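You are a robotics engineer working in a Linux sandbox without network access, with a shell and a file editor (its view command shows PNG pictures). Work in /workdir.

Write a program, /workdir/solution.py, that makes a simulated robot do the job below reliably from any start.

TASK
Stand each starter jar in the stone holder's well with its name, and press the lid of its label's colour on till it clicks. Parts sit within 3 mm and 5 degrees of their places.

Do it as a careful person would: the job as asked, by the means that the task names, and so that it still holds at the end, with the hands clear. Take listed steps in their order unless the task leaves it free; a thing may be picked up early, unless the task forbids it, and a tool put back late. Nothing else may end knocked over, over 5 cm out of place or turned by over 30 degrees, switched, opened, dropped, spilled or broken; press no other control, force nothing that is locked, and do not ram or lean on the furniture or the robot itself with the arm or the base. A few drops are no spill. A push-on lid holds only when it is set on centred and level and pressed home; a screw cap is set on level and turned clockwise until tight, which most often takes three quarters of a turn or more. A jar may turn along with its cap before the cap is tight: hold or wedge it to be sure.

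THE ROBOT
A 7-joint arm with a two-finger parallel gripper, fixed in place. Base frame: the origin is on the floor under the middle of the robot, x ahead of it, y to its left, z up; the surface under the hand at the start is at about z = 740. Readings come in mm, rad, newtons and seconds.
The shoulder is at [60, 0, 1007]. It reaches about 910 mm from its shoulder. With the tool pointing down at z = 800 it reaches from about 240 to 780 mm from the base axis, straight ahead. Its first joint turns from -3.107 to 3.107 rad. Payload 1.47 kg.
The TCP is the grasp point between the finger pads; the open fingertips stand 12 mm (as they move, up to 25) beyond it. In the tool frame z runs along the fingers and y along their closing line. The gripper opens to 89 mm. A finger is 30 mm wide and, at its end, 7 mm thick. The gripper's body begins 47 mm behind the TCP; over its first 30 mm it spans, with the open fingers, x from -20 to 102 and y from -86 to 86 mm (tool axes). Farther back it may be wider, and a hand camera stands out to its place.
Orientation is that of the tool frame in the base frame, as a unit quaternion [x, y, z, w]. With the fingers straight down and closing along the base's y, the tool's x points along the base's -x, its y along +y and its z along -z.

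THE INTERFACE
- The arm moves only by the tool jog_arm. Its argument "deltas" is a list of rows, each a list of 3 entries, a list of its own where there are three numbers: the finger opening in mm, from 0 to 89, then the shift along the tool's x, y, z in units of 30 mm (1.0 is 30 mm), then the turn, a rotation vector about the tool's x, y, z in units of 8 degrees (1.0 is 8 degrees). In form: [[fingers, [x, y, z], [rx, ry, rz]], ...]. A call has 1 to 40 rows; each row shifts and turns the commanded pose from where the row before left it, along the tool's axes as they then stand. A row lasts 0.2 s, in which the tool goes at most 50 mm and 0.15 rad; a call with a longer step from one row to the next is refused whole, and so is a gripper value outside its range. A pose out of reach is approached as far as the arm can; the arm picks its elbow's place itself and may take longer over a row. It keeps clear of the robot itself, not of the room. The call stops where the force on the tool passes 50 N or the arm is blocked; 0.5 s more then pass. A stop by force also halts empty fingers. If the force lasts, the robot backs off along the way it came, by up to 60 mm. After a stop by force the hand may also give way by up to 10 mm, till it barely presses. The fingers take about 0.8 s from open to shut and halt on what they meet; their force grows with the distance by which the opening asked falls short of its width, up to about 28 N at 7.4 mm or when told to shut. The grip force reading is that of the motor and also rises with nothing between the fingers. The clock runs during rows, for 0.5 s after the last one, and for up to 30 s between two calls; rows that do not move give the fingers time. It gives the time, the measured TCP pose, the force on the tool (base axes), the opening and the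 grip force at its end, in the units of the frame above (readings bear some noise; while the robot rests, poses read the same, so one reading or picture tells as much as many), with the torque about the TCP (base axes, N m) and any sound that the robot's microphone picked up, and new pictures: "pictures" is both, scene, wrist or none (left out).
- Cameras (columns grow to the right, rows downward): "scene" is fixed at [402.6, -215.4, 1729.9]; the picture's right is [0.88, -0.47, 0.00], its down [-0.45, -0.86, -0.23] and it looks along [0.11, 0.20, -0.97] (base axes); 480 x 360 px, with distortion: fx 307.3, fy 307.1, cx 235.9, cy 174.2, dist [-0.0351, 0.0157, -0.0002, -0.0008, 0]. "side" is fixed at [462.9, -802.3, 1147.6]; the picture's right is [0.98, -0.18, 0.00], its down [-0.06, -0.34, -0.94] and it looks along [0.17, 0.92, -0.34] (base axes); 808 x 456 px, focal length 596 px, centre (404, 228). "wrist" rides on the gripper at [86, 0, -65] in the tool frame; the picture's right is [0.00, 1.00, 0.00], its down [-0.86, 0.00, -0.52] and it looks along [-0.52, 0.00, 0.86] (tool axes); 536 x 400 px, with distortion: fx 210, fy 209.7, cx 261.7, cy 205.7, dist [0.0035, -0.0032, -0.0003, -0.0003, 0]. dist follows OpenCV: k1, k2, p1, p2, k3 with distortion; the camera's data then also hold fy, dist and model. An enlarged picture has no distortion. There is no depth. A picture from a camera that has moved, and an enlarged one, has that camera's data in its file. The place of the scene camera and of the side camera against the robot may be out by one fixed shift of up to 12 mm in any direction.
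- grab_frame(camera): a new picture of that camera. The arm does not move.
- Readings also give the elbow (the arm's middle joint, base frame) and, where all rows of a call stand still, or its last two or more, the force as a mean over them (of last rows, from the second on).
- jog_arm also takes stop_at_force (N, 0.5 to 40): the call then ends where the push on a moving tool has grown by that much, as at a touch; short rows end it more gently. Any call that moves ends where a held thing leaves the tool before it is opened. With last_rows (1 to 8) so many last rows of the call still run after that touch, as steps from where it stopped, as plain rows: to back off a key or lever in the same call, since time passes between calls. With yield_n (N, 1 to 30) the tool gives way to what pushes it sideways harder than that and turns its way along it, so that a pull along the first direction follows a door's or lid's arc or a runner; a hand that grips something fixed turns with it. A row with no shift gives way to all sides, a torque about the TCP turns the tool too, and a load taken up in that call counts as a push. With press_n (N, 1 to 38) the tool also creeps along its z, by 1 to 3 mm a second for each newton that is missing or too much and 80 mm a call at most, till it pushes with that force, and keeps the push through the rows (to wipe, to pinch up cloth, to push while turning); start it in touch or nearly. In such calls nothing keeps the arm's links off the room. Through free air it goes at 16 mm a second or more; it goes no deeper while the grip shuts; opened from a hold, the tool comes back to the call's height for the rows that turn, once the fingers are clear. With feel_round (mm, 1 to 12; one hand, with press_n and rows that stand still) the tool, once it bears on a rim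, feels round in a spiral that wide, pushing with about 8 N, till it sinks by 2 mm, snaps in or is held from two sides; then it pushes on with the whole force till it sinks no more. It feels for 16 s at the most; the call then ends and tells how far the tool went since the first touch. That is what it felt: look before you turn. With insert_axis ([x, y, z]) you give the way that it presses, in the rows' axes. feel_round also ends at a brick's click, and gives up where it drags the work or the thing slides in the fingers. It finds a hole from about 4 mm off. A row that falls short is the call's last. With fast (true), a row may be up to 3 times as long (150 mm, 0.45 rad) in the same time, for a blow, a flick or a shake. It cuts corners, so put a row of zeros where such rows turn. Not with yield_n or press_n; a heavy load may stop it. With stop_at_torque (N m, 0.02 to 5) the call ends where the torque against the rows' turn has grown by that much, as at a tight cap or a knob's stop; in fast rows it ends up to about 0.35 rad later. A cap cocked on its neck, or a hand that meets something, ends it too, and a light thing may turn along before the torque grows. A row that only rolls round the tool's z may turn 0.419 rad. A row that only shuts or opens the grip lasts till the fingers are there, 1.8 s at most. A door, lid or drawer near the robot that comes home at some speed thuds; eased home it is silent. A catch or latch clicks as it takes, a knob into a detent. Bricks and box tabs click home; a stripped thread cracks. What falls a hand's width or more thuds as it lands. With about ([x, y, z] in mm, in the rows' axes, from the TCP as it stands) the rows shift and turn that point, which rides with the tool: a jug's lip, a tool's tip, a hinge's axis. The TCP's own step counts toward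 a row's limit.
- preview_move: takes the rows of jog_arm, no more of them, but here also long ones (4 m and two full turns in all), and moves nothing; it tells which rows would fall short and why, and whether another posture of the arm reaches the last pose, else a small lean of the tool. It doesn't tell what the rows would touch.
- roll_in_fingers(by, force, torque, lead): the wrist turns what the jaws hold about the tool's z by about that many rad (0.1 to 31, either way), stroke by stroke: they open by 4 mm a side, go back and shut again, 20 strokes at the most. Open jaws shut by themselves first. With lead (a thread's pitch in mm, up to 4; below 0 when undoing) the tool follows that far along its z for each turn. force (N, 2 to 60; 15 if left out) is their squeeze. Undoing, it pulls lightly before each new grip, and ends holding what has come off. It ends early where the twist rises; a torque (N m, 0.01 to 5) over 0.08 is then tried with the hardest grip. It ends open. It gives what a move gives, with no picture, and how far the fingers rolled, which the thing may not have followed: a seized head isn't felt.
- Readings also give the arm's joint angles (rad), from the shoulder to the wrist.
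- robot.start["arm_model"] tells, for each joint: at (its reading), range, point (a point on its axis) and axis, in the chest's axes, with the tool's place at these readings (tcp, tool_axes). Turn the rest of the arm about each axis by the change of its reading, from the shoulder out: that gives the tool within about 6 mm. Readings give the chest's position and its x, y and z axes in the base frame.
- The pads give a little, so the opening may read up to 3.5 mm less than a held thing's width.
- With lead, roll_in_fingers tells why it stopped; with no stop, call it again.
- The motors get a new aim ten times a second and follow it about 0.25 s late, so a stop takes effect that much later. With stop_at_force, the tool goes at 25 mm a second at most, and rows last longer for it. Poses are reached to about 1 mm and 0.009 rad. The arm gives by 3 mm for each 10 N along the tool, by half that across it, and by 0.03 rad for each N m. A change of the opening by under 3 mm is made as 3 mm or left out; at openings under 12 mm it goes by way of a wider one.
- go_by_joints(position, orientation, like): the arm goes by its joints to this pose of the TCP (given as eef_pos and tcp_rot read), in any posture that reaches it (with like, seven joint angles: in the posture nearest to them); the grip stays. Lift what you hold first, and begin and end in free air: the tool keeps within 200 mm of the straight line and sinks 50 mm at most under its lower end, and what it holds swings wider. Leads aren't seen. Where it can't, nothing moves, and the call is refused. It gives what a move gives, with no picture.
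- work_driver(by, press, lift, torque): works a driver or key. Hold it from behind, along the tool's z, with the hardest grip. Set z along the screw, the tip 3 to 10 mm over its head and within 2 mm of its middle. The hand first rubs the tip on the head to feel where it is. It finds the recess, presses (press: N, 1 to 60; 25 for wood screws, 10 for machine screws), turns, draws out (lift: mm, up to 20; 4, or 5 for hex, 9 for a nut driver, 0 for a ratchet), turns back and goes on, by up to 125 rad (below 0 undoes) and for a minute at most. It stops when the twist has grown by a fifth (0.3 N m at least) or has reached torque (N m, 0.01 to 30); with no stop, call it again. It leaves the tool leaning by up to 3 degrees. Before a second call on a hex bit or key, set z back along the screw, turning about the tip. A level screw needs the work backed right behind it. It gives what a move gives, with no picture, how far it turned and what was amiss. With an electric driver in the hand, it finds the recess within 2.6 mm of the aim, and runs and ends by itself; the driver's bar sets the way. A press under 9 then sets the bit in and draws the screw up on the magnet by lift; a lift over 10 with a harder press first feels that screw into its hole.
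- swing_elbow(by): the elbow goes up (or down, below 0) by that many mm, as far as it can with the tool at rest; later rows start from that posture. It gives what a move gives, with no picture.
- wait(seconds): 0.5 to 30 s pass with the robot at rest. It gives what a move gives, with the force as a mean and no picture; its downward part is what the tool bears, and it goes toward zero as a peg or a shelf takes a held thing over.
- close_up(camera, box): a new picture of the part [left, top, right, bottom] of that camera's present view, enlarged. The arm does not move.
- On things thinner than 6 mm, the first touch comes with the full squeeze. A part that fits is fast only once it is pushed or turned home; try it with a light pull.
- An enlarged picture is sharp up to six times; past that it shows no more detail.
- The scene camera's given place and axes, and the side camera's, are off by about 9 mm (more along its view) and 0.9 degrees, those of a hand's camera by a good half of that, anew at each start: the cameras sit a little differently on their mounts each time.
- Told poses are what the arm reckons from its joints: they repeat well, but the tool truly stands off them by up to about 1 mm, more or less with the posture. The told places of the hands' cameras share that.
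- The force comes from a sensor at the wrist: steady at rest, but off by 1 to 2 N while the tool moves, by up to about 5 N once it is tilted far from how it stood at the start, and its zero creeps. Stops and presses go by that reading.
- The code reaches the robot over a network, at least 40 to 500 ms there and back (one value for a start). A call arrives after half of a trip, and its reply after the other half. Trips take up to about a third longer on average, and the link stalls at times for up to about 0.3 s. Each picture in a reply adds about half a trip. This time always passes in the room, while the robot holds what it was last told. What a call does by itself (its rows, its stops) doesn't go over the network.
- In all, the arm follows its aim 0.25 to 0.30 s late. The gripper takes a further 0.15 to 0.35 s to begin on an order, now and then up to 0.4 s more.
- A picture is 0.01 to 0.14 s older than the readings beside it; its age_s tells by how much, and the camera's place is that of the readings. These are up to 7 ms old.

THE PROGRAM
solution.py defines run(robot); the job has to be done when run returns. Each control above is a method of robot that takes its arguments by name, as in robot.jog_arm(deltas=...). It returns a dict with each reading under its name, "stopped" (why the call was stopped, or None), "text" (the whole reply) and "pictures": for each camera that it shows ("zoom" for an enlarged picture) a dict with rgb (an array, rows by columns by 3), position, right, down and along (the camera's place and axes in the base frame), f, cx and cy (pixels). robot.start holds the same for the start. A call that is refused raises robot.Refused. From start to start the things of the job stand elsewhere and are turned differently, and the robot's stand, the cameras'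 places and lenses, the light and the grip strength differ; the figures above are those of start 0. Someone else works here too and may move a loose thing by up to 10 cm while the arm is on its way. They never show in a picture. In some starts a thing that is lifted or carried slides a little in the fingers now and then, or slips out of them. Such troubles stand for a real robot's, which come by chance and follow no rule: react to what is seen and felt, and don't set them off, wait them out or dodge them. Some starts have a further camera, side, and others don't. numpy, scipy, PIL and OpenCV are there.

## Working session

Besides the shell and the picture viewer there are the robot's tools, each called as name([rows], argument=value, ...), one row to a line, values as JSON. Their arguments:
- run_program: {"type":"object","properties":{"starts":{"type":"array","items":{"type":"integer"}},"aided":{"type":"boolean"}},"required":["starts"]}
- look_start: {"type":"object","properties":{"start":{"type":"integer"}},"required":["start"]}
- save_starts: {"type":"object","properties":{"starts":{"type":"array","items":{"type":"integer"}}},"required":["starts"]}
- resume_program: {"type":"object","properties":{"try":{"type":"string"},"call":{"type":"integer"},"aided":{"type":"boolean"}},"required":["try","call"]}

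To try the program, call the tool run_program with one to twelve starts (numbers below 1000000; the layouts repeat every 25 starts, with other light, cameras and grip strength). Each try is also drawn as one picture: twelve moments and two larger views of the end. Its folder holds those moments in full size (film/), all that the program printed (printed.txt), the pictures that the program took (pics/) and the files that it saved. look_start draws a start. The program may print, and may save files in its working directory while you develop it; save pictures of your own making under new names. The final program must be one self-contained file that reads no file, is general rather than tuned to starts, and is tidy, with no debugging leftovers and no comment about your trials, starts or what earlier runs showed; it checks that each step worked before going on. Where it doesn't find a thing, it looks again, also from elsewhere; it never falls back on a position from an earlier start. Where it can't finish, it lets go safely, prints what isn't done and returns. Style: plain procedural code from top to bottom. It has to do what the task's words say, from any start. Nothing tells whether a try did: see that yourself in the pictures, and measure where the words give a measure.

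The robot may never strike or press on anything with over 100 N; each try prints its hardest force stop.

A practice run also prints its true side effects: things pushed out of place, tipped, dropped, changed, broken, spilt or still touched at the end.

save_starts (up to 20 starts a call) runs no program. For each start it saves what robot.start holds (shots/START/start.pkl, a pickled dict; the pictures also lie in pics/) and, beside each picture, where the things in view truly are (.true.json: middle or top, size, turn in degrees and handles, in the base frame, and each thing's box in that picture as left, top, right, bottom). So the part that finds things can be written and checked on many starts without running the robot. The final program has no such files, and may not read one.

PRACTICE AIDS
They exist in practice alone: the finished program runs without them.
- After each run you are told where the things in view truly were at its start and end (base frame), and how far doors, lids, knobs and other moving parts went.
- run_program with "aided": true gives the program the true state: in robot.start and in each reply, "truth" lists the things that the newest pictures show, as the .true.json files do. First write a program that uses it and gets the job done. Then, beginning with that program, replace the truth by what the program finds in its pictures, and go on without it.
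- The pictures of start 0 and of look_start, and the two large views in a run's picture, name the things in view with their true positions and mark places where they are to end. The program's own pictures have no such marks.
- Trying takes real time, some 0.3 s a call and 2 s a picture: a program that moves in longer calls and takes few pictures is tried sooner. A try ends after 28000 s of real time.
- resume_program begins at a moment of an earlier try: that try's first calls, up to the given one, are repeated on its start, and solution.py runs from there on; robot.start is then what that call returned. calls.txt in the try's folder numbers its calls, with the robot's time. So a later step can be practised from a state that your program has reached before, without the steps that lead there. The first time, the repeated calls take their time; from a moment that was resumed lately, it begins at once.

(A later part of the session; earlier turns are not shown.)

```bash
cd /workdir && ls && ls runs | tail -20 && wc -l src/*.py && cat build.sh
```

```text
__pycache__
build.sh
cal0.pkl
cal6.pkl
chk.py
col1.py
ctx.sh
dev_survey.py
e1.py
e2.py
e3.py
e4.py
e5.py
e6.py
ed.py
explib.py
fk.py
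geo1.py
geo2.py
grip.py
lib.py
mont.py
ov.py
p1.py
p2.py
p3.py
p4.py
p5.py
p6.py
pics
qs.py
rp.py
runs
shape.pkl
shots
showlog.py
solution.py
src
src_v1
st.py
st2.py
st3.py
st4.py
start0
t_cal.py
t_col.py
t_cp.py
t_edge.py
t_fall.py
t_jar.py
t_loc.py
t_loc2.py
t_reach.py
t_room.py
t_shape.py
t_shape2.py
t_survey.py
tab.py
util.py
x_drop.py
x_dropjar.py
x_flip.py
x_lay.py
016_start2
016_start6
017_start0
017_start15
017_start6
017_start7
018_start0
018_start17
018_start6
018_start7
019_start31
019_start6
019_start7
020_start11
020_start16
020_start6
020_start8
021_start11
021_start16
021_start8
  115 src/a_head.py
  555 src/b_see.py
  227 src/c_move.py
  554 src/d_task.py
   85 src/z_dev.py
 1536 total
cd /workdir; cat src/a_head.py src/b_see.py src/c_move.py src/d_task.py > solution.py; [ "$1" = final ] || cat src/z_dev.py $2 >> solution.py; python3 -m py_compile solution.py
```

```bash
cd /workdir && cat src/a_head.py src/b_see.py
```

```text
"""Stand each starter jar in its well of the stone holder and press its lid on.

Everything is found with the wrist camera, whose mount is calibrated on the holder's labels.
Lengths are in mm and angles in rad. A hand pose is (x, y, z, heading, lean): heading is the
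direction in which the camera stands out, lean tips the fingers toward that side.
"""
import functools
import itertools
from types import SimpleNamespace

import cv2
import numpy as np
from scipy.ndimage import map_coordinates
from scipy.optimize import least_squares
from scipy.spatial.transform import Rotation

UP = np.array([0.0, 0.0, 1.0])
CORNERS = np.array(list(itertools.product((-1, 1), repeat=3)))
COLOURS = ("red", "yellow", "green", "blue")
GRAINS = {"red": "rye", "yellow": "wheat", "green": "spelt", "blue": "barley"}

# The parts. Heights count from a part's underside.
RADIUS = {"jar": 27.2, "lid": 27.5}
HEIGHT = {"jar": 82.0, "lid": 16.0}
BAND_LOW, BAND_HIGH = 26.8, 44.8
DOUGH_RADIUS, DOUGH_HEIGHT = 24.2, 52.0
LID_SEAT = 70.0
JAR_WEIGHT, LID_WEIGHT = 1.7, 0.15
HOLDER_SIZE = np.array([340.0, 110.0, 32.0])
WELL_PITCH, WELL_OFFSET, WELL_RADIUS, WELL_DEPTH = 82.0, 12.0, 27.8, 20.0
LABEL_OFFSET, LABEL_HALF, LABEL_RISE = -37.0, np.array([31.9, 11.9]), 0.9
LEAFLET_WIDTH, LEAFLET_DEPTH, LEAFLET_HEIGHT, LEAFLET_LEAN = 420.0, 195.0, 265.0, np.radians(30)

# The robot.
SHOULDER = np.array([60.0, 0.0, 1007.0])
TABLE_REACH = 1020.0
UPPER_ARM, FOREARM, FOREARM_SKEW = 297.7, 351.2, np.radians(12.75)
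WRIST_BACK, WRIST_ASIDE = 247.0, 76.0
CAMERA_PLACE = np.array([86.3, 0.0, -64.1])
CAMERA_AXES = np.array([[0.0, -0.8558, -0.5173], [1.0, 0.0, 0.0], [0.0, -0.5173, 0.8558]])
WIDE_OPEN, RELEASE_OPENING, FINGER_HALF = 89.0, 64.0, 15.0
LEAST_LEAN, MOST_LEAN = np.radians(-35), np.radians(60)
JAR_GRASP_HEIGHT = 60.0
CARRY_HEIGHT = {"jar": 46.0, "lid": 18.0}
GOOD_LIKENESS = {"jar": 0.35, "lid": 0.5}
SURE_SHARE = {"jar": 0.58, "lid": 0.7}

# Where a part is aimed, try by try, along the hand's heading and across it; held parts look 0.5 mm too far back.
SEATING_OFFSETS = ((-0.5, 0), (-0.5, 0), (-1.1, 0), (0.1, 0), (-0.5, 0.7), (-0.5, -0.7), (-1.8, 0), (0.8, 0))

# Where the hand looks from, as azimuth, radius, height over the table and lean, in degrees and mm.
REST_STATION = (0, 420, 340, 10)
SURVEY_STATIONS = (
    ((-30, 480, 320, 40), (0, 480, 320, 40), (30, 480, 320, 40), (25, 400, 290, 10), (-25, 400, 290, 10)),
    ((-32, 660, 300, 40), (-10, 660, 300, 40), (10, 660, 300, 40), (28, 640, 300, 40), (0, 420, 280, 10)),
    ((-40, 500, 300, 30), (-15, 580, 310, 47), (15, 580, 310, 47), (34, 460, 300, 25), (-12, 400, 290, 20)))


class Setback(Exception):
    """A step did not work out; the job goes on from a fresh look."""


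def unit(vectors):
    return vectors / np.maximum(np.linalg.norm(vectors, axis=-1, keepdims=True), 1e-9)


def level(angle):
    return np.array([np.cos(angle), np.sin(angle), 0.0])


def turned(angle):
    return np.column_stack([level(angle), level(angle + np.pi / 2), UP])


def wrapped(angle):
    return (angle + np.pi) % (2 * np.pi) - np.pi


def bearing(point):
    return np.arctan2(point[1] - SHOULDER[1], point[0] - SHOULDER[0])


def tool_axes(pose):
    out, lean = level(pose[3]), pose[4]
    x, z = out * np.cos(lean) + UP * np.sin(lean), out * np.sin(lean) - UP * np.cos(lean)
    return np.column_stack([x, np.cross(z, x), z])


def pose_of(position, axes):
    heading = np.arctan2(axes[0, 1], -axes[1, 1])
    heading = bearing(position) + wrapped(heading - bearing(position))
    return np.array([*position, heading, np.arctan2(axes[2, 0], -axes[2, 2])])


def shifted(pose, shift):
    return pose + np.r_[shift, 0.0, 0.0]


def middle_of(thing):
    return thing.base + thing.axis * HEIGHT[thing.kind] / 2


def half_extent(kind, axes):
    """How far a jar or lid with these axes reaches from its middle along x, y and z."""
    return np.abs(axes) * HEIGHT[kind] / 2 + RADIUS[kind] * np.sqrt(np.maximum(1 - axes ** 2, 0))


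def box_round(thing, margin):
    return middle_of(thing) + CORNERS * (half_extent(thing.kind, thing.axis) + margin)


def title(thing):
    return f"{GRAINS[thing.colour]} jar" if thing.kind == "jar" else f"{thing.colour} lid"


# ---------------------------------------------------------------- pictures

def make_view(job, picture):
    """A wrist picture with its calibrated camera, its colour masks and its edge tones."""
    view = SimpleNamespace(picture=picture, size=np.array(picture["rgb"].shape[1::-1]))
    view.told_origin = np.array(picture["position"], float)
    view.told_axes = np.column_stack([picture["right"], picture["down"], picture["along"]])
    view.tool = view.told_axes @ CAMERA_AXES.T
    view.tcp = view.told_origin - view.tool @ CAMERA_PLACE
    set_mount(view, job.mount)
    set_colours(view, job.gains)
    return view


def set_colours(view, gains):
    image = cv2.GaussianBlur((view.picture["rgb"] * gains).astype(np.float32), (0, 0), 0.7)
    hue, strength, value = cv2.split(cv2.cvtColor(image / 255, cv2.COLOR_RGB2HSV))
    strength = strength * (strength * value > 0.05)
    view.masks = {
        "red": ((hue < 14) | (hue > 335)) & (strength > 0.33),
        "yellow": (hue < 66) & ((hue > 38) & (strength > 0.4) | (hue > 33) & (strength > 0.6)),
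        "green": (hue > 75) & (hue < 175) & (strength > 0.15),
        "blue": (hue > 195) & (hue < 255) & (strength > 0.2),
        "pale": (value > 0.35) & (strength < 0.24),
        "wood": (hue > 14) & (hue < 36) & (strength > 0.27),
    }
    r, g, b = cv2.split(image)
    view.tones = {"red": r + b - 2 * g, "yellow": 1.5 * g - b - 0.5 * r, "green": 2 * g - r - b, "blue": b - r,
                  "bright": (r + g + b) / 2, "dim": -(r + g + b) / 3, "white": image.min(-1),
                  "cream": np.minimum(b, 1.8 * g - 1.2 * b)}


def set_mount(view, mount):
    view.origin = view.told_origin + view.told_axes @ mount[:3]
    view.axes = view.told_axes @ Rotation.from_rotvec(mount[3:]).as_matrix()


def project(view, points):
    picture = view.picture
    local = (points - view.origin) @ view.axes
    flat = local[..., :2] / np.maximum(local[..., 2:], 1.0)
    if "dist" in picture:
        square = np.minimum((flat ** 2).sum(-1, keepdims=True), 3.0)
        flat = flat * (1 + picture["dist"][0] * square + picture["dist"][1] * square ** 2)
    focal = [picture["f"], picture.get("fy", picture["f"])]
    return flat * focal + [picture["cx"] - 0.5, picture["cy"] - 0.5]


def at_height(view, pixel, z):
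    """Where the ray through a pixel meets the height z, or None if it looks too flat."""
    picture = view.picture
    flat = (np.asarray(pixel) + 0.5 - [picture["cx"], picture["cy"]]) / picture["f"]
    ray = unit(view.axes @ np.r_[flat, 1.0])
    return view.origin + ray * (z - view.origin[2]) / ray[2] if ray[2] < -0.25 else None


def sample(view, mask, points):
    """The values of a mask or tone at these points in space; 0 outside of the picture."""
    pixels = np.rint(project(view, points)).astype(int)
    inside = ((pixels >= 0) & (pixels < view.size)).all(-1)
    pixels = np.clip(pixels, 0, view.size - 1)
    return mask[pixels[..., 1], pixels[..., 0]] * inside.astype(np.float32)


def blob_places(view, mask, z):
    """The middles of the mask's blobs, taken to lie at the height z."""
    joined = cv2.morphologyEx(mask.astype(np.uint8), cv2.MORPH_CLOSE, np.ones((3, 3), np.uint8))
    _, _, stats, middles = cv2.connectedComponentsWithStats(joined)
    areas = stats[1:, cv2.CC_STAT_AREA]
    largest = [i for i in np.argsort(-areas)[:25] if areas[i] >= 6]
    places = [at_height(view, middles[1 + i], z) for i in largest]
    return [place for place in places if place is not None]


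def blank(view, mask, points):
    """Clears the part of the mask that these points span."""
    hull = cv2.convexHull(np.clip(project(view, points), -5000, 5000).astype(np.int32))
    cv2.fillConvexPoly(mask, hull, 0)


# ---------------------------------------------------------------- fitting outlines to edges

def find_edges(view, points, outward, tone, reach):
    """Searches across a curve in space for the steepest fall of a tone.

    Returns the edge pixels, their normals scaled to mm per pixel, and which of them count.
    """
    pixels = project(view, points)
    along = unit(np.gradient(pixels, axis=0))
    normals = np.column_stack([-along[:, 1], along[:, 0]])
    normals *= np.sign((normals * (project(view, points + outward) - pixels)).sum(1))[:, None]
    scale = view.picture["f"] / np.linalg.norm(points.mean(0) - view.origin)
    steps = np.arange(-1, 1.001, 0.5 / np.ceil(max(2.5, reach * scale))) * np.ceil(max(2.5, reach * scale))
    lines = pixels[:, None] + steps[:, None] * normals[:, None]
    profile = map_coordinates(view.tones[tone], [lines[..., 1], lines[..., 0]], order=1, cval=np.nan)
    fall = np.nan_to_num(profile[:, :-2] - profile[:, 2:])
    peak, rows = np.clip(fall.argmax(1), 1, fall.shape[1] - 2), np.arange(len(pixels))
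    before, top, after = (fall[rows, peak + k] for k in (-1, 0, 1))
    fine = np.clip(0.5 * (before - after) / np.minimum(before - 2 * top + after, -1e-6), -1, 1)
    edges = pixels + normals * (steps[peak + 1] + 0.5 * fine)[:, None]
    return edges, normals / scale, top > 3.0


def fit_outline(views, outline, guess, spread, reaches):
    """Fits the values that outline(view, values) turns into curves to the edges in the views.

    spread tells how far each value may be from its guess; reaches are the ever narrower search
    widths. Returns the values and, for each curve, the share of it that lies on an edge.
    """
    values, spread = np.array(guess, float), np.array(spread, float)
    for reach in reaches:
        found = [[find_edges(view, *curve, reach) for curve in outline(view, values)] for view in views]
        counts = np.concatenate([good for curves in found for _, _, good in curves])

        def misses(trial):
            return np.concatenate([
                ((project(view, curve[0]) - edges) * normals).sum(1)
                for view, curves in zip(views, found)
                for curve, (edges, normals, _) in zip(outline(view, trial), curves)])

        now = misses(values)
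        slopes = np.column_stack([(misses(values + 1e-3 * step) - now) * 1e3 for step in np.diag(spread)])
        change, soft = np.zeros(len(values)), max(0.25, reach / 4)
        for _ in range(6):
            weights = counts / (1 + ((now + slopes @ change) / soft) ** 2) / (3 * soft) ** 2
            change = -np.linalg.solve(slopes.T @ (weights[:, None] * slopes) + np.eye(len(values)),
                                      slopes.T @ (weights * now) + (values - guess) / spread)
        values = values + change * spread
    close = counts & (np.abs(misses(values)) < 0.6)
    ends = np.cumsum([len(good) for curves in found for _, _, good in curves])
    return values, np.array([part.mean() for part in np.split(close, ends[:-1])])


# ---------------------------------------------------------------- the holder and the leaflet

def on_holder(holder, local):
    """Points of the holder's top, given from its middle. A holder is (x, y, top, yaw)."""
    return holder[:3] + np.asarray(local, float) @ turned(holder[3]).T


def slot_x(slot):
    return (slot - 1.5) * WELL_PITCH


def well_top(job, colour):
    return on_holder(job.holder, [slot_x(job.slots.index(colour)), WELL_OFFSET, 0.0])


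def seat_of(job, thing):
    """Where the thing's underside is to end."""
    return well_top(job, thing.colour) + ((LID_SEAT if thing.kind == "lid" else 0) - WELL_DEPTH) * UP


def holder_corners(holder):
    return on_holder(holder, (CORNERS - UP) * HOLDER_SIZE / 2)


def holder_outline(holder, slots, wells):
    """The edges of the labels, and perhaps those of the wells."""
    curves, axes = [], turned(holder[3])
    run = np.linspace(-0.8, 0.8, 9)[:, None]
    ring = np.array([level(angle) for angle in np.linspace(0, 2 * np.pi, 29, endpoint=False)])
    for slot, colour in enumerate(slots):
        x = slot_x(slot)
        for side in np.array([[1, 0], [-1, 0], [0, 1], [0, -1]]):
            flat = (side + run * side[::-1]) * LABEL_HALF + [x, LABEL_OFFSET]
            local = np.column_stack([flat, np.full(len(flat), LABEL_RISE)])
            curves.append((on_holder(holder, local), axes[:, :2] @ side, colour))
        if wells:
            curves.append((on_holder(holder, ring * WELL_RADIUS + [x, WELL_OFFSET, 0]), ring @ axes.T, "dim"))
    return curves


def label_middles(holder):
    return on_holder(holder, [[slot_x(slot), LABEL_OFFSET, LABEL_RISE] for slot in range(4)])


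def bare_stone(holder):
    return on_holder(holder, [[slot_x(gap - 0.5), y, 0] for gap in range(5) for y in (-37, -12, 12, 40)])


def spot_holder(views, top):
    """Looks for four coloured labels in a row on pale stone. Returns the holder and their order."""
    patch = np.array([[x, y, 0] for x in (-26, -13, 0, 13, 26) for y in (-8, 8)])
    labels = np.array([patch + [slot_x(slot), LABEL_OFFSET, 0] for slot in range(4)])
    best = (0.5, None, None)
    for view in views:
        places = [(colour, place) for colour in COLOURS for place in blob_places(view, view.masks[colour], top)]
        for (colour, first), (other, second) in itertools.permutations(places, 2):
            apart = np.linalg.norm(second - first) / WELL_PITCH
            gaps = int(round(apart))
            if colour == other or gaps not in (2, 3) or abs(apart / gaps - 1) > 0.07:
                continue
            yaw = np.arctan2(*(second - first)[1::-1])
            for slot in range(4 - gaps):
                middle = (first + second) / 2 - turned(yaw) @ [slot_x(slot + gaps / 2), LABEL_OFFSET, 0]
                holder = np.r_[middle, yaw]
                cover = np.array([sample(view, view.masks[c], on_holder(holder, labels)).mean(1) for c in COLOURS])
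                slots = [COLOURS[i] for i in cover.argmax(0)]
                score = cover.max(0).mean() * sample(view, view.masks["pale"], bare_stone(holder)).mean()
                if len(set(slots)) == 4 and cover.max(0).min() > 0.2 and score > best[0]:
                    best = (score, holder, slots)
    return best[1:]


def balance_colours(job, views):
    """Takes the camera's colour cast out, so that the holder's stone looks grey."""
    greys = np.array([np.concatenate([sample(view, view.picture["rgb"][..., channel], bare_stone(job.holder))
                                      for view in views]) for channel in range(3)]).T
    greys = greys[(greys.min(1) > 70) & (greys.max(1) < 250)]
    if len(greys) > 8:
        job.gains = np.median(greys.mean(1, keepdims=True) / greys, axis=0)
    for view in views:
        set_colours(view, job.gains)


def calibrate(job, views):
    """Fits the camera's mount and the holder together. Returns the share of edges that agree."""
    guess, spread = np.r_[job.mount, job.holder], np.array([6, 6, 6, 0.01, 0.01, 0.01, 20, 20, 8, 0.1])
    sightings = [(view, *spot_holder([view], job.holder[2])) for view in views]
< truncated lines 336-389 >
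...in views]
    for view, mask in zip(views, pale):
        blank(view, mask, holder_corners(job.holder))
    ranges = (np.arange(600, 1050, 16.0), np.arange(-500, 501, 24.0), np.radians(np.arange(-45, 46, 5.0)))
    for inset, step in ((14, 5.0), (7, 2.0), (4, 1.0)):
        trials = np.stack(np.meshgrid(*ranges), -1).reshape(-1, 3)
        inner, outer = (on_leaflet(trials, job.table, *border(side * inset)) for side in (1, -1))
        scores = sum((sample(view, mask, inner) * sample(view, view.masks["wood"], outer)).mean(1)
                     for view, mask in zip(views, pale))
        best = trials[scores >= 0.98 * scores.max()].mean(0) if inset < 14 else trials[scores.argmax()]
        near = np.arange(-5, 6) * step
        ranges = (best[0] + near, best[1] + 1.5 * near, best[2] + near / 250)
    return best if scores.max() > 0.5 else None


# ---------------------------------------------------------------- jars and lids

def on_round(view, bases, axes, spots):
    """Points (height, radius, angle from the side that faces the camera) of round things."""
    bases, axes = np.asarray(bases)[..., None, :], np.asarray(axes)[..., None, :]
    toward = view.origin - bases
    front = unit(toward - (toward * axes).sum(-1, keepdims=True) * axes)
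    height, radius, angle = (spots[:, k, None] for k in range(3))
    return bases + height * axes + radius * (np.cos(angle) * front + np.sin(angle) * np.cross(axes, front))


def arc(height, radius, start, end, count):
    return np.column_stack([np.full(count, height), np.full(count, radius), np.radians(np.linspace(start, end, count))])


def share(view, mask, bases, axes, *arcs):
    return sample(view, mask, on_round(view, bases, axes, np.vstack(arcs))).mean(-1)


def face_toward(view, bases, axes):
    """Poses of a lid of the same outline, turned so that the camera looks at its top."""
    away = ((view.origin - bases) * axes).sum(-1, keepdims=True) < HEIGHT["lid"] / 2
    return bases + away * HEIGHT["lid"] * axes, np.where(away, -axes, axes)


def lid_likeness(view, mask, bases, axes):
    """How well a colour mask fits a lid at each of these poses; 1 at best."""
    bases, axes = face_toward(view, bases, axes)
    inside = share(view, mask, bases, axes, arc(15, 24.5, 90, 270, 9), arc(15, 14, 0, 300, 6), arc(2.5, 25.5, -80, 80, 7))
    return inside - share(view, mask, bases, axes, arc(17, 31, 80, 280, 11), arc(-1, 31, -80, 80, 9))


def band_share(view, mask, bases, axes):
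    return share(view, mask, bases, axes, *(arc(height, RADIUS["jar"], -55, 55, 11) for height in (29.5, 36, 42)))


def dough_likeness(view, bases, axes):
    """How much the view shows a pale disc where the dough's top would be; 1 at best."""
    inner, outer = (sample(view, view.tones["white"], on_round(view, bases, axes, arc(DOUGH_HEIGHT, radius, 0, 340, 18)))
                    for radius in (19, 28.5))
    return (np.clip((inner - outer) / (0.3 * inner + 1), -1, 1) * (outer > 0)).mean(-1)


def jar_likeness(view, mask, bases, axes):
    """How well a jar fits at each of these poses: by its dough from above, by its band and dough from the side."""
    rise = (unit(view.origin - bases - DOUGH_HEIGHT * axes) * axes).sum(-1)
    steep = np.maximum(rise, 0) ** 2
    beside = [arc(BAND_LOW - 4, 28.5, -50, 50, 7), arc(BAND_HIGH + 4, 26.5, -50, 50, 7), arc(36, 33, -90, 90, 2)]
    side = band_share(view, mask, bases, axes) - sum(share(view, mask, bases, axes, spots) for spots in beside) / 2
    overhang = (DOUGH_RADIUS * np.abs(rise) / np.sqrt(1.05 - rise ** 2))[..., None] * axes
    full = share(view, view.tones["cream"], bases, axes, arc(10, 24, -35, 35, 4), arc(15, 24, -35, 35, 4))
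    empty = share(view, view.tones["cream"], bases + overhang, axes, arc(64, 8, -90, 90, 2), arc(60, 14, -90, 90, 2))
    side -= 0.4 * np.clip(5 - 4 * full / (empty + 1), 0, 1) * (rise < 0.75)
    return side + steep * np.maximum(dough_likeness(view, bases, axes) - side, 0)


LIKENESS = {"jar": jar_likeness, "lid": lid_likeness}


def round_outline(view, kind, colour, base, axis, dough, facing):
    """The edges of a lid, or of a jar's band and dough; facing is half the angle of the visible side."""
    def curve(spots, step, tone):
        points = on_round(view, base, axis, spots)
        return points, on_round(view, base, axis, spots + step) - points, tone

    if kind == "lid":
        base, axis = face_toward(view, base, axis)
        return [curve(arc(15.5, 27.2, facing + 8, 352 - facing, 48), [0, 1, 0], colour),
                curve(arc(0.5, 27.4, 5 - facing, facing - 5, 32), [0, 1, 0], colour)]
    curves = [curve(arc(dough, DOUGH_RADIUS, 0, 352, 44), [0, 1, 0], "bright")]
    if facing > 40:
        curves += [curve(arc(BAND_LOW, RADIUS["jar"], 8 - facing, facing - 8, 36), [-1, 0, 0], colour),
                   curve(arc(BAND_HIGH, RADIUS["jar"], 8 - facing, facing - 8, 36), [1, 0, 0], colour)]
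    return curves


def measure(view, thing, frame, shift, tip=(0, 0, 0), dough=0):
    """Fits a jar or lid to the view, from its known pose. Returns the share of edges that agree.

    shift and tip tell how far it may be off along and about the frame's axes, dough how far
    the height of a jar's dough may be. If the fit is poor, the thing keeps its pose and the share is 0.
    """
    aside = np.linalg.norm(np.cross(view.origin - thing.base, thing.axis))
    facing = max(10.0, np.degrees(np.arccos(min(1.0, RADIUS[thing.kind] / max(aside, 1.0)))))

    def placed(values):
        axis = Rotation.from_rotvec(frame @ values[3:6]).apply(thing.axis)
        base = middle_of(thing) + frame @ values[:3] - axis * HEIGHT[thing.kind] / 2
        return base, axis, thing.dough + values[6]

    values, shares = fit_outline(
        [view], lambda _, trial: round_outline(view, thing.kind, thing.colour, *placed(trial), facing),
        np.zeros(7), np.maximum(np.r_[shift, tip, dough], 1e-4), (4, 2.5, 1.5, 0.9))
    if shares.mean() < 0.45:
        return 0.0
    thing.base, thing.axis, thing.dough = placed(values)
    return shares.mean()


def tell_sides(view, lid):
    """Turns the lid's axis the right way: its open side shows a light rim round a darker hollow."""
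    base, axis = face_toward(view, lid.base, lid.axis)
    rim, inside = (sample(view, view.tones["bright"], on_round(view, base, axis, arc(HEIGHT["lid"], radius, 90, 270, 15)))
                   for radius in (25.5, 21.5))
    hollow = np.median(rim / np.maximum(inside, 1)) > 1.15
    lid.base, lid.axis = (base + HEIGHT["lid"] * axis, -axis) if hollow else (base, axis)


def band_colour(views, base):
    """The colour of the band of a jar that stands at base, and its lead over the next colour."""
    weights = []
    for view in views:
        edges = project(view, base + np.outer([BAND_LOW, BAND_HIGH], UP))
        in_view = (edges > 0).all() and (edges < view.size).all()
        weights.append(in_view * min(np.linalg.norm(edges[1] - edges[0]), 10) ** 2)
    shares = np.dot(weights, [[band_share(view, view.loose[c], base, UP) for c in COLOURS] for view in views])
    second, first = np.sort(shares)[-2:] / max(sum(weights), 1)
    return COLOURS[shares.argmax()], first - second


# ---------------------------------------------------------------- searching the table

def mark_loose(job, view):
    """Notes where the view shows each colour apart from the holder's label and the leaflet."""
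    view.loose = {}
    for slot, colour in enumerate(job.slots):
        view.loose[colour] = mask = view.masks[colour].astype(np.uint8)
        label = CORNERS * np.r_[LABEL_HALF + 2, 0] + [slot_x(slot), LABEL_OFFSET, 0]
        blank(view, mask, on_holder(job.holder, label))
        if job.leaflet is not None:
            blank(view, mask, leaflet_corners(job))


def ground(job, kind, points):
    """The height at which a jar or lid would rest at these points: on the table, the holder or a seat."""
    local = (points - job.holder[:3]) @ turned(job.holder[3])
    heights = np.where((np.abs(local[:, :2]) < HOLDER_SIZE[:2] / 2).all(1), job.holder[2], job.table)
    for colour in COLOURS:
        seat = seat_of(job, job.things[kind, colour])
        if kind == "jar" or job.things["jar", colour].placed:
            heights[np.linalg.norm(points[:, :2] - seat[:2], axis=1) < 16] = seat[2]
    return heights


def beyond(*excesses):
    """The distance from a solid, given how far points lie outside of each of its bounds."""
    excesses = np.array(excesses)
    return np.linalg.norm(np.maximum(excesses, 0), axis=0) + np.minimum(excesses.max(0), 0)


def clearance(job, points, apart_from=()):
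    """How far each point is from the holder, the leaflet and the jars and lids."""
    local = (points - job.holder[:3]) @ turned(job.holder[3])
    gaps = [beyond(np.abs(local[:, 0]) - HOLDER_SIZE[0] / 2, np.abs(local[:, 1]) - HOLDER_SIZE[1] / 2, local[:, 2])]
    if job.leaflet is not None:
        back, across, up = ((points - np.r_[job.leaflet[:2], job.table]) @ turned(job.leaflet[2])).T
        face = np.maximum(up * np.sin(LEAFLET_LEAN) - back * np.cos(LEAFLET_LEAN), up - LEAFLET_HEIGHT)
        gaps.append(beyond(face, np.abs(across) - LEAFLET_WIDTH / 2, back - LEAFLET_DEPTH) - 5)
    for thing in job.things.values():
        if thing.base is not None and thing is not job.held and not any(thing is other for other in apart_from):
            offsets = points - middle_of(thing)
            along = offsets @ thing.axis
            aside = np.linalg.norm(offsets - along[:, None] * thing.axis, axis=1)
            gaps.append(beyond(aside - RADIUS[thing.kind], np.abs(along) - HEIGHT[thing.kind] / 2))
    return np.min(gaps, axis=0)


def square_round(job, kind, place, half, step):
    """Resting places in a square round this place."""
    steps = np.arange(-half, half + 0.1, step)
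    bases = place + np.stack(np.meshgrid(steps, steps, 0), -1).reshape(-1, 3)
    bases[:, 2] = ground(job, kind, bases)
    return bases


def best_views(scores, count):
    """The mean score in the best few of the views; in the others a thing may be hidden."""
    return np.sort(scores, axis=0)[-count:].mean(0)


def peak(bases, scores):
    best = bases[scores.argmax()]
    return scores.max(), bases[(scores >= scores.max() - 0.03) & (bases[:, 2] == best[2])].mean(0)


def spot_jars(job, views):
    """Finds upright jars by their dough and tells them apart by their bands. Returns their bases by colour."""
    bases = square_round(job, "jar", np.array([600.0, 0.0, 0.0]), 660, 6)
    bases = bases[(bases[:, 0] > 230) & (np.linalg.norm(bases - SHOULDER, axis=1) < TABLE_REACH)]
    scores = best_views([dough_likeness(view, bases, UP) for view in views if "dist" in view.picture], 2)
    found = {}
    for _ in range(10):
        place = bases[scores.argmax()]
        scores[np.linalg.norm(bases - place, axis=1) < 45] = -1
        near = square_round(job, "jar", place, 8, 1)
        score, base = peak(near, best_views([dough_likeness(view, near, UP) for view in views], 2))
        colour, lead = band_colour(views, base)
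        if score > 0.6 and lead > 0.1 and score + lead > found.get(colour, (0,))[0]:
            found[colour] = (score + lead, base)
    for seat in (seat_of(job, job.things["jar", colour]) for colour in COLOURS):
        colour, lead = band_colour(views, seat)
        if lead > 0.3:
            found.setdefault(colour, (lead, seat))
    return {colour: base for colour, (_, base) in found.items()}


def spot_lid(job, views, colour):
    """Looks for the lid lying flat anywhere in the views. Returns its likeness and its base."""
    best = (0.0, None)
    for view in views:
        for place in blob_places(view, view.loose[colour], job.table + 11)[:4]:
            if np.linalg.norm(place - SHOULDER) < TABLE_REACH:
                bases = square_round(job, "lid", place, 18, 1.5)
                place = peak(bases, lid_likeness(view, view.masks[colour], bases, UP))[1]
                bases = square_round(job, "lid", place, 5, 1)
                scores = best_views([lid_likeness(each, each.masks[colour], bases, UP) for each in views], 2)
                best = max(best, peak(bases, scores), key=lambda option: option[0])
    return best


def come_to_rest(job, kind, middles, axes):
    """The middles and axes with which things of these poses would rest on the table, on an end or on their side."""
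    axes = unit(axes * np.where(np.abs(axes[..., 2:]) > 0.7, UP, 1 - UP))
    return middles * (1 - UP) + (job.table + half_extent(kind, axes)) * UP, axes


def search_pose(job, views, masks, thing, middles, axes, loyalty):
    """Narrows trial poses down to the one that looks most like the thing. Returns likeness, base and axis.

    Every second trial rests on the table; the others need something to lean on. By loyalty, trials
    count less the more they are tipped from the first.
    """
    chance, first = np.random.default_rng(0), axes[0].copy()
    for spread in (8, 6, 4.5, 3.5, 2.5, 1.5, 1, 0.5):
        middles[1::2], axes[1::2] = come_to_rest(job, thing.kind, middles[1::2], axes[1::2])
        bases = middles - axes * HEIGHT[thing.kind] / 2
        scores = best_views([LIKENESS[thing.kind](view, mask, bases, axes) for view, mask in zip(views, masks)], 3)
        rise = middles[:, 2] - half_extent(thing.kind, axes)[:, 2] - job.table
        gaps = clearance(job, middles, [thing])
        doubt = np.maximum(0.001 * rise, -0.03 * rise) + loyalty * np.linalg.norm(np.cross(axes, first), axis=1)
        doubt += gaps < -10
        doubt[::2] += np.where(gaps[::2] < RADIUS[thing.kind] + 10, 0.15, 1.0)
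        order = np.argsort(doubt - scores)
        found = scores[order[0]], bases[order[0]], axes[order[0]]
        picks = np.column_stack([np.resize(order[order % 2 == half][:40], 1200) for half in (0, 1)]).ravel()
        middles = middles[picks] + chance.normal(0, spread, (len(picks), 3))
        axes = unit(axes[picks] + chance.normal(0, spread / 30, (len(picks), 3)))
    return found


def spot_fallen(job, views, thing):
    """Looks for the thing in any pose, anywhere in the views. Returns its likeness, base and axis."""
    masks = [view.loose[thing.colour].copy() for view in views]
    other = job.things["lid" if thing.kind == "jar" else "jar", thing.colour]
    if thing.kind == "jar" and other.base is not None:
        for view, mask in zip(views, masks):
            blank(view, mask, box_round(other, 1))
    places = [place for view, mask in zip(views, masks) for height in range(10, 111, 10)
              for place in blob_places(view, mask, job.table + height)[:3]
              if np.linalg.norm(place - SHOULDER) < TABLE_REACH]
    if not places:
        return 0.0, None, UP
    chance = np.random.default_rng(0)
    middles = chance.choice(np.array(places), 20000) + chance.normal(0, 12, (20000, 3))
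    axes = unit(chance.normal(0, 1, (20000, 3)))
    axes[:, 2] = np.abs(axes[:, 2]) * (chance.random(20000) < 0.6)
    return search_pose(job, views, masks, thing, middles, unit(axes), 0.0)
```

```bash
cd /workdir && sed -n 218,278p src/b_see.py; cat src/c_move.py
```

```text
    """Fits the camera's mount and the holder together. Returns the share of edges that agree."""
    guess, spread = np.r_[job.mount, job.holder], np.array([6, 6, 6, 0.01, 0.01, 0.01, 20, 20, 8, 0.1])
    sightings = [(view, *spot_holder([view], job.holder[2])) for view in views]
    sightings = [(view, project(view, label_middles(holder))) for view, holder, slots in sightings
                 if slots == job.slots and np.linalg.norm(holder[:2] - job.holder[:2]) < 60]

    def label_misses(steps):
        values, misses = guess + steps * spread, [steps]
        for view, pixels in sightings:
            set_mount(view, values[:6])
            scale = view.picture["f"] / np.linalg.norm(job.holder[:3] - view.origin)
            misses.append((project(view, label_middles(values[6:])) - pixels).ravel() / (2 * scale))
        return np.concatenate(misses)

    def outline(view, values, wells):
        set_mount(view, values[:6])
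        return holder_outline(values[6:], job.slots, wells)

    values = guess + spread * least_squares(label_misses, np.zeros(10), loss="soft_l1").x
    values, _ = fit_outline(views, lambda view, trial: outline(view, trial, False), values, spread, (6, 4.5, 3))
    values, shares = fit_outline(views, lambda view, trial: outline(view, trial, True), values, spread, (2, 1.2))
    job.mount, job.holder, job.table = values[:6], values[6:], values[8] - HOLDER_SIZE[2]
    for view in views:
        set_mount(view, job.mount)
    return shares.mean()


def measure_holder(job, view):
    """The holder as this view shows it, or None if it isn't where it was."""
    holder, shares = fit_outline([view], lambda _, trial: holder_outline(trial, job.slots, True),
                                 job.holder, [2, 2, 0.3, 0.006], (4, 2, 1.2))
    sides, wells = shares.reshape(4, 5)[:, :4], shares.reshape(4, 5)[:, 4]
    return holder if sides.sum() / 4 + wells.sum() > 0.8 else None


def on_leaflet(leaflets, table, across, up):
    """Points on the faces of leaflets (x, y, yaw), which are given by the middles of their feet."""
    x, y, yaw = (np.asarray(leaflets)[..., k, None] for k in range(3))
    back = up * np.sin(LEAFLET_LEAN)
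    return np.stack([x + back * np.cos(yaw) - across * np.sin(yaw), y + back * np.sin(yaw) + across * np.cos(yaw),
                     table + up * np.cos(LEAFLET_LEAN) + 0 * x], axis=-1)


def leaflet_corners(job):
    length = LEAFLET_HEIGHT / np.cos(LEAFLET_LEAN)
    return on_leaflet(job.leaflet, job.table, np.array([-0.5, 0.5, 0.5, -0.5]) * LEAFLET_WIDTH,
                      np.array([0, 0, length, length]))


def spot_leaflet(job, views):
    """Finds the leaning leaflet by its pale border against the table; None if there is none."""
    def border(inset):
        half, rise = LEAFLET_WIDTH / 2 - inset, np.array([25.0, 60.0, 95.0, 130.0])
        across = np.r_[np.linspace(-190, 190, 12), np.full(4, -half), np.full(4, half)]
        return across, np.r_[np.full(12, inset), rise, rise]

    pale = [view.masks["pale"].astype(np.uint8) for view in views]
    for view, mask in zip(views, pale):
        blank(view, mask, holder_corners(job.holder))
    ranges = (np.arange(600, 1050, 16.0), np.arange(-500, 501, 24.0), np.radians(np.arange(-45, 46, 5.0)))
    for inset, step in ((14, 5.0), (7, 2.0), (4, 1.0)):
# ---------------------------------------------------------------- room for the hand

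def tip_length(opening):
    """How far the fingertips stand beyond the TCP; they swing forward as they close."""
    return np.sqrt(55.0 ** 2 - (opening / 2 - 9.0) ** 2) - 29.9


def box_points(xs, ys, zs):
    lines = [np.linspace(low, high, 2 + int(abs(high - low) // 16)) for low, high in (xs, ys, zs)]
    return np.stack(np.meshgrid(*lines), -1).reshape(-1, 3)


@functools.cache
def hand_points(opening):
    """Points that fill the hand, in the tool frame: fingers, knuckles, body, camera, wrist and its link."""
    tip, half = tip_length(opening), opening / 2
    finger = np.vstack([box_points((-15, 15), (half, half + 7), (tip - 12, tip)),
                        box_points((-15, 15), (half, half + 14), (tip - 35, tip - 14)),
                        box_points((-14, 14), (half, half + 20), (tip - 50, tip - 38)),
                        box_points((-8, 8), (half + 15, half + 46), (tip - 95, tip - 68))])
    return np.vstack([finger, finger * [1, -1, 1], box_points((-22, 28), (-53, 53), (-80, -47)),
                      box_points((-38, 38), (-50, 50), (-200, -95)), box_points((-60, -35), (-20, 20), (-125, -75)),
                      box_points((72, 108), (-16, 16), (-100, -52)), box_points((-48, 48), (-48, 48), (-300, -215)),
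                      box_points((-130, -115), (-45, 45), (-285, -210))])


def room(job, pose, local, apart_from=()):
    """The clearance of the tool's points at a pose; all but the fingers keep off the table too."""
    points = pose[:3] + local @ tool_axes(pose).T
    return min(clearance(job, points, apart_from).min(), points[local[:, 2] < -45, 2].min() - job.table)


def reach_left(pose):
    """How far the arm is from being stretched, folded up, at the end of its roll or bent back at the wrist."""
    axis = tool_axes(pose)[:, 2]
    to_hand = pose[:3] - WRIST_BACK * axis - SHOULDER
    to_wrist = to_hand - WRIST_ASIDE * unit(to_hand - (to_hand @ axis) * axis)
    span, out = np.linalg.norm(to_wrist), unit(to_wrist * [1, 1, 0])
    fold = np.arccos(np.clip((FOREARM ** 2 + span ** 2 - UPPER_ARM ** 2) / (2 * FOREARM * span), -1, 1))
    slope = np.arcsin(to_wrist[2] / span) - fold - FOREARM_SKEW
    bend = axis @ (out * np.sin(slope) - UP * np.cos(slope)) + 0.3 * abs(axis @ np.cross(UP, out))
    roll = np.radians(140) - abs(pose[3] - bearing(pose))
    return min(UPPER_ARM + FOREARM - span, span - 230, np.linalg.norm(to_hand[:2]) - 200, 200 * roll, 100 * bend)


def between(start, end, count):
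    return start + np.linspace(0, 1, count + 1)[:, None] * (end - start)


def steps_needed(start, end, shift, turn):
    change = end - start
    return int(np.ceil(max(np.linalg.norm(change[:3]) / shift, np.linalg.norm(change[3:]) / turn, 1e-6)))


def load_points(job):
    """Points round the underside and the top of the held thing, in the tool frame."""
    side = np.array([0.0, 1.0, 0.0])
    front = unit(np.cross(side, job.held.axis_in_hand))
    ring = np.array([np.cos(a) * front + np.sin(a) * side for a in np.radians(np.arange(0, 360, 30))])
    ring = np.vstack([ring * RADIUS[job.held.kind], np.zeros(3)]) + job.held.base_in_hand
    return np.vstack([ring, ring + job.held.axis_in_hand * HEIGHT[job.held.kind]])


def rising_heights(poses, is_clear):
    """The heights at which the hand gets through these poses without ever going down; None if it can't."""
    heights, height = [], poses[0, 2]
    for pose in poses:
        while height < 1200 and not is_clear(np.r_[pose[:2], height, pose[3:]]):
            height += 10
        heights.append(height)
    return np.array(heights) if height < 1200 else None


def corners_of(poses):
    """The poses at which a way changes its direction."""
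    poses = poses[np.r_[True, np.abs(np.diff(poses, axis=0)).max(1) > 1e-6]]
    return poses[1:-1][np.abs(np.diff(unit(np.diff(poses, axis=0)), axis=0)).sum(1) > 1e-6]


def ways_to(start, goal):
    """Ways to the goal, each as its extra length and its poses: straight, with a swerve, or turning upright."""
    middle = (start + goal) / 2
    aside, out = np.cross(unit((goal - start)[:3] * [1, 1, 0]), UP), level(bearing(middle))
    swerves = [size * aside for size in (0, 60, -60, 120, -120)] + [-130 * out, 90 * out]
    ways = [(np.linalg.norm(swerve), [shifted(middle, swerve)]) for swerve in swerves]
    if abs(start[4]) + abs(goal[4]) > 0.5:
        ways.append((200.0, [np.r_[start[:4], 0], np.r_[goal[:4], 0]]))
    for extra, corners in ways:
        legs = [between(a, b, steps_needed(a, b, 15, 0.1))[1:] for a, b in itertools.pairwise([start, *corners, goal])]
        yield extra, np.vstack([start, *legs])


def find_route(job, goal):
    """A clear way to the goal: low over the table with a load, higher than any jar without one."""
    local, floor = hand_points(max(job.reading["opening"], job.grip)), HEIGHT["jar"] + 10
    if job.held is not None:
        local, floor = np.vstack([local, load_points(job)]), CARRY_HEIGHT[job.held.kind]

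    def is_clear(pose):
        return pose[2] + (local @ tool_axes(pose)[2]).min() > job.table + floor and room(job, pose, local) > margin

    for margin in (16.0, 8.0):
        routes = []
        for extra, poses in ways_to(job.pose, goal):
            there, back = rising_heights(poses, is_clear), rising_heights(poses[::-1], is_clear)
            if there is None or back is None:
                continue
            heights = np.minimum(there, back[::-1])
            stairs = np.r_[job.pose[2], np.repeat(np.maximum(heights[:-1], heights[1:]), 2), goal[2]]
            route = np.repeat(poses, 2, axis=0)
            route[:, 2] = np.maximum(stairs, route[:, 2]) if job.held is None else stairs
            if min(reach_left(pose) for pose in route) > min(0, reach_left(job.pose) - 2):
                routes.append(((heights - job.table).sum() + extra, route))
        if routes:
            return [*corners_of(min(routes, key=lambda option: option[0])[1]), goal]
    raise Setback("there is no clear way for the hand")


# ---------------------------------------------------------------- moving and looking

def follow_hand(job):
    job.held.base = job.pose[:3] + job.axes @ job.held.base_in_hand
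    job.held.axis = job.axes @ job.held.axis_in_hand


def take_reading(job, reading):
    job.reading, job.axes = reading, Rotation.from_quat(reading["tcp_rot"]).as_matrix()
    job.pose = pose_of(np.array(reading["eef_pos"], float), job.axes)
    job.clicks += "snap" in str(reading.get("heard"))
    if job.held is not None:
        follow_hand(job)


def rows_through(job, poses):
    """The rows of jog_arm that lead from the present pose through these."""
    position, axes, rows = job.pose[:3], job.axes, []
    for pose in poses:
        turn = np.degrees(Rotation.from_matrix(axes.T @ tool_axes(pose)).as_rotvec())
        rows.append([job.grip, (axes.T @ (pose[:3] - position) / 30).tolist(), (turn / 8).tolist()])
        position, axes = pose[:3], tool_axes(pose)
    return rows


def jog(job, rows, **options):
    """Runs the rows and returns why they were stopped, if they were."""
    for start in range(0, len(rows), 40):
        take_reading(job, job.robot.jog_arm(deltas=rows[start:start + 40], **options))
        stopped = job.reading["stopped"]
        if job.held is not None and (job.reading["opening"] < 42 or "left the tool" in str(stopped)):
            thing = job.held
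            thing.base = None
            let_go(job, RELEASE_OPENING)
            raise Setback(f"the {title(thing)} slipped out of the fingers")
        if stopped:
            return stopped
    return None


def move(job, *goals):
    """Moves through the goals in free air; a load is started and stopped gently."""
    poses, start = [], job.pose
    for goal in goals:
        count = steps_needed(start, goal, *((42, 0.12) if job.held is None else (24, 0.09)))
        shares = np.linspace(0, 1, count + 1)[1:]
        if count > 1:
            shares = np.r_[0.35, np.arange(1, count), count - 0.35, count] / count
        if count > 1 or np.abs((goal - start) * [1, 1, 1, 100, 100]).max() > 0.5 or goal is goals[-1]:
            poses += list(start + shares[:, None] * (goal - start))
        start = goal
    stopped = jog(job, rows_through(job, poses))
    if stopped:
        raise Setback(f"the hand was stopped on its way ({stopped})")


def travel(job, goal):
    move(job, *find_route(job, goal))
    if np.abs((job.pose - goal) * [1, 1, 1, 100, 100]).max() > 8:
        raise Setback("the arm fell short of its goal")


def take_posture(job, pose):
    """Goes to a pose high over the table by the joints, with the elbow up and the wrist bent down."""
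    orientation = Rotation.from_matrix(tool_axes(pose)).as_quat().tolist()
    take_reading(job, job.robot.go_by_joints(position=pose[:3].tolist(), orientation=orientation,
                                             like=[bearing(pose), -0.4, 0, 2.4, 0, 0.5, 0]))


def feel_to(job, force, *goals):
    """Moves slowly through the goals. Returns whether a touch of this force ended the move."""
    legs = [between(a, b, steps_needed(a, b, 4, 0.02))[1:] for a, b in zip((job.pose, *goals), goals)]
    return jog(job, rows_through(job, np.vstack(legs)), stop_at_force=force) is not None


def stand_still(job, count, **options):
    jog(job, [[job.grip, [0, 0, 0], [0, 0, 0]]] * count, **options)


def set_fingers(job, opening):
    job.grip = float(opening)
    stand_still(job, 2)


def let_go(job, opening):
    job.held = None
    set_fingers(job, opening)
    move(job, shifted(job.pose, 60 * UP))


def borne_weight(job):
    take_reading(job, job.robot.wait(seconds=0.5))
    return -job.reading.get("mean force", job.reading["ft_force"])[2]


def enlarge(job, box):
    reply = job.robot.close_up(camera="wrist", box=[int(edge) for edge in box])
    return make_view(job, reply["pictures"]["zoom"])


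def look(job, points):
    """A wrist picture, enlarged round these points."""
    camera = SimpleNamespace(picture=job.lens, told_axes=job.axes @ CAMERA_AXES,
                             told_origin=job.pose[:3] + job.axes @ CAMERA_PLACE)
    set_mount(camera, job.mount)
    size = np.array(job.lens["rgb"].shape[1::-1])
    pixels = project(camera, points)
    low = np.clip(pixels.min(0) - 8, 0, size - 100)
    return enlarge(job, (*low, *np.clip(pixels.max(0) + 8, low + 100, size)))
```

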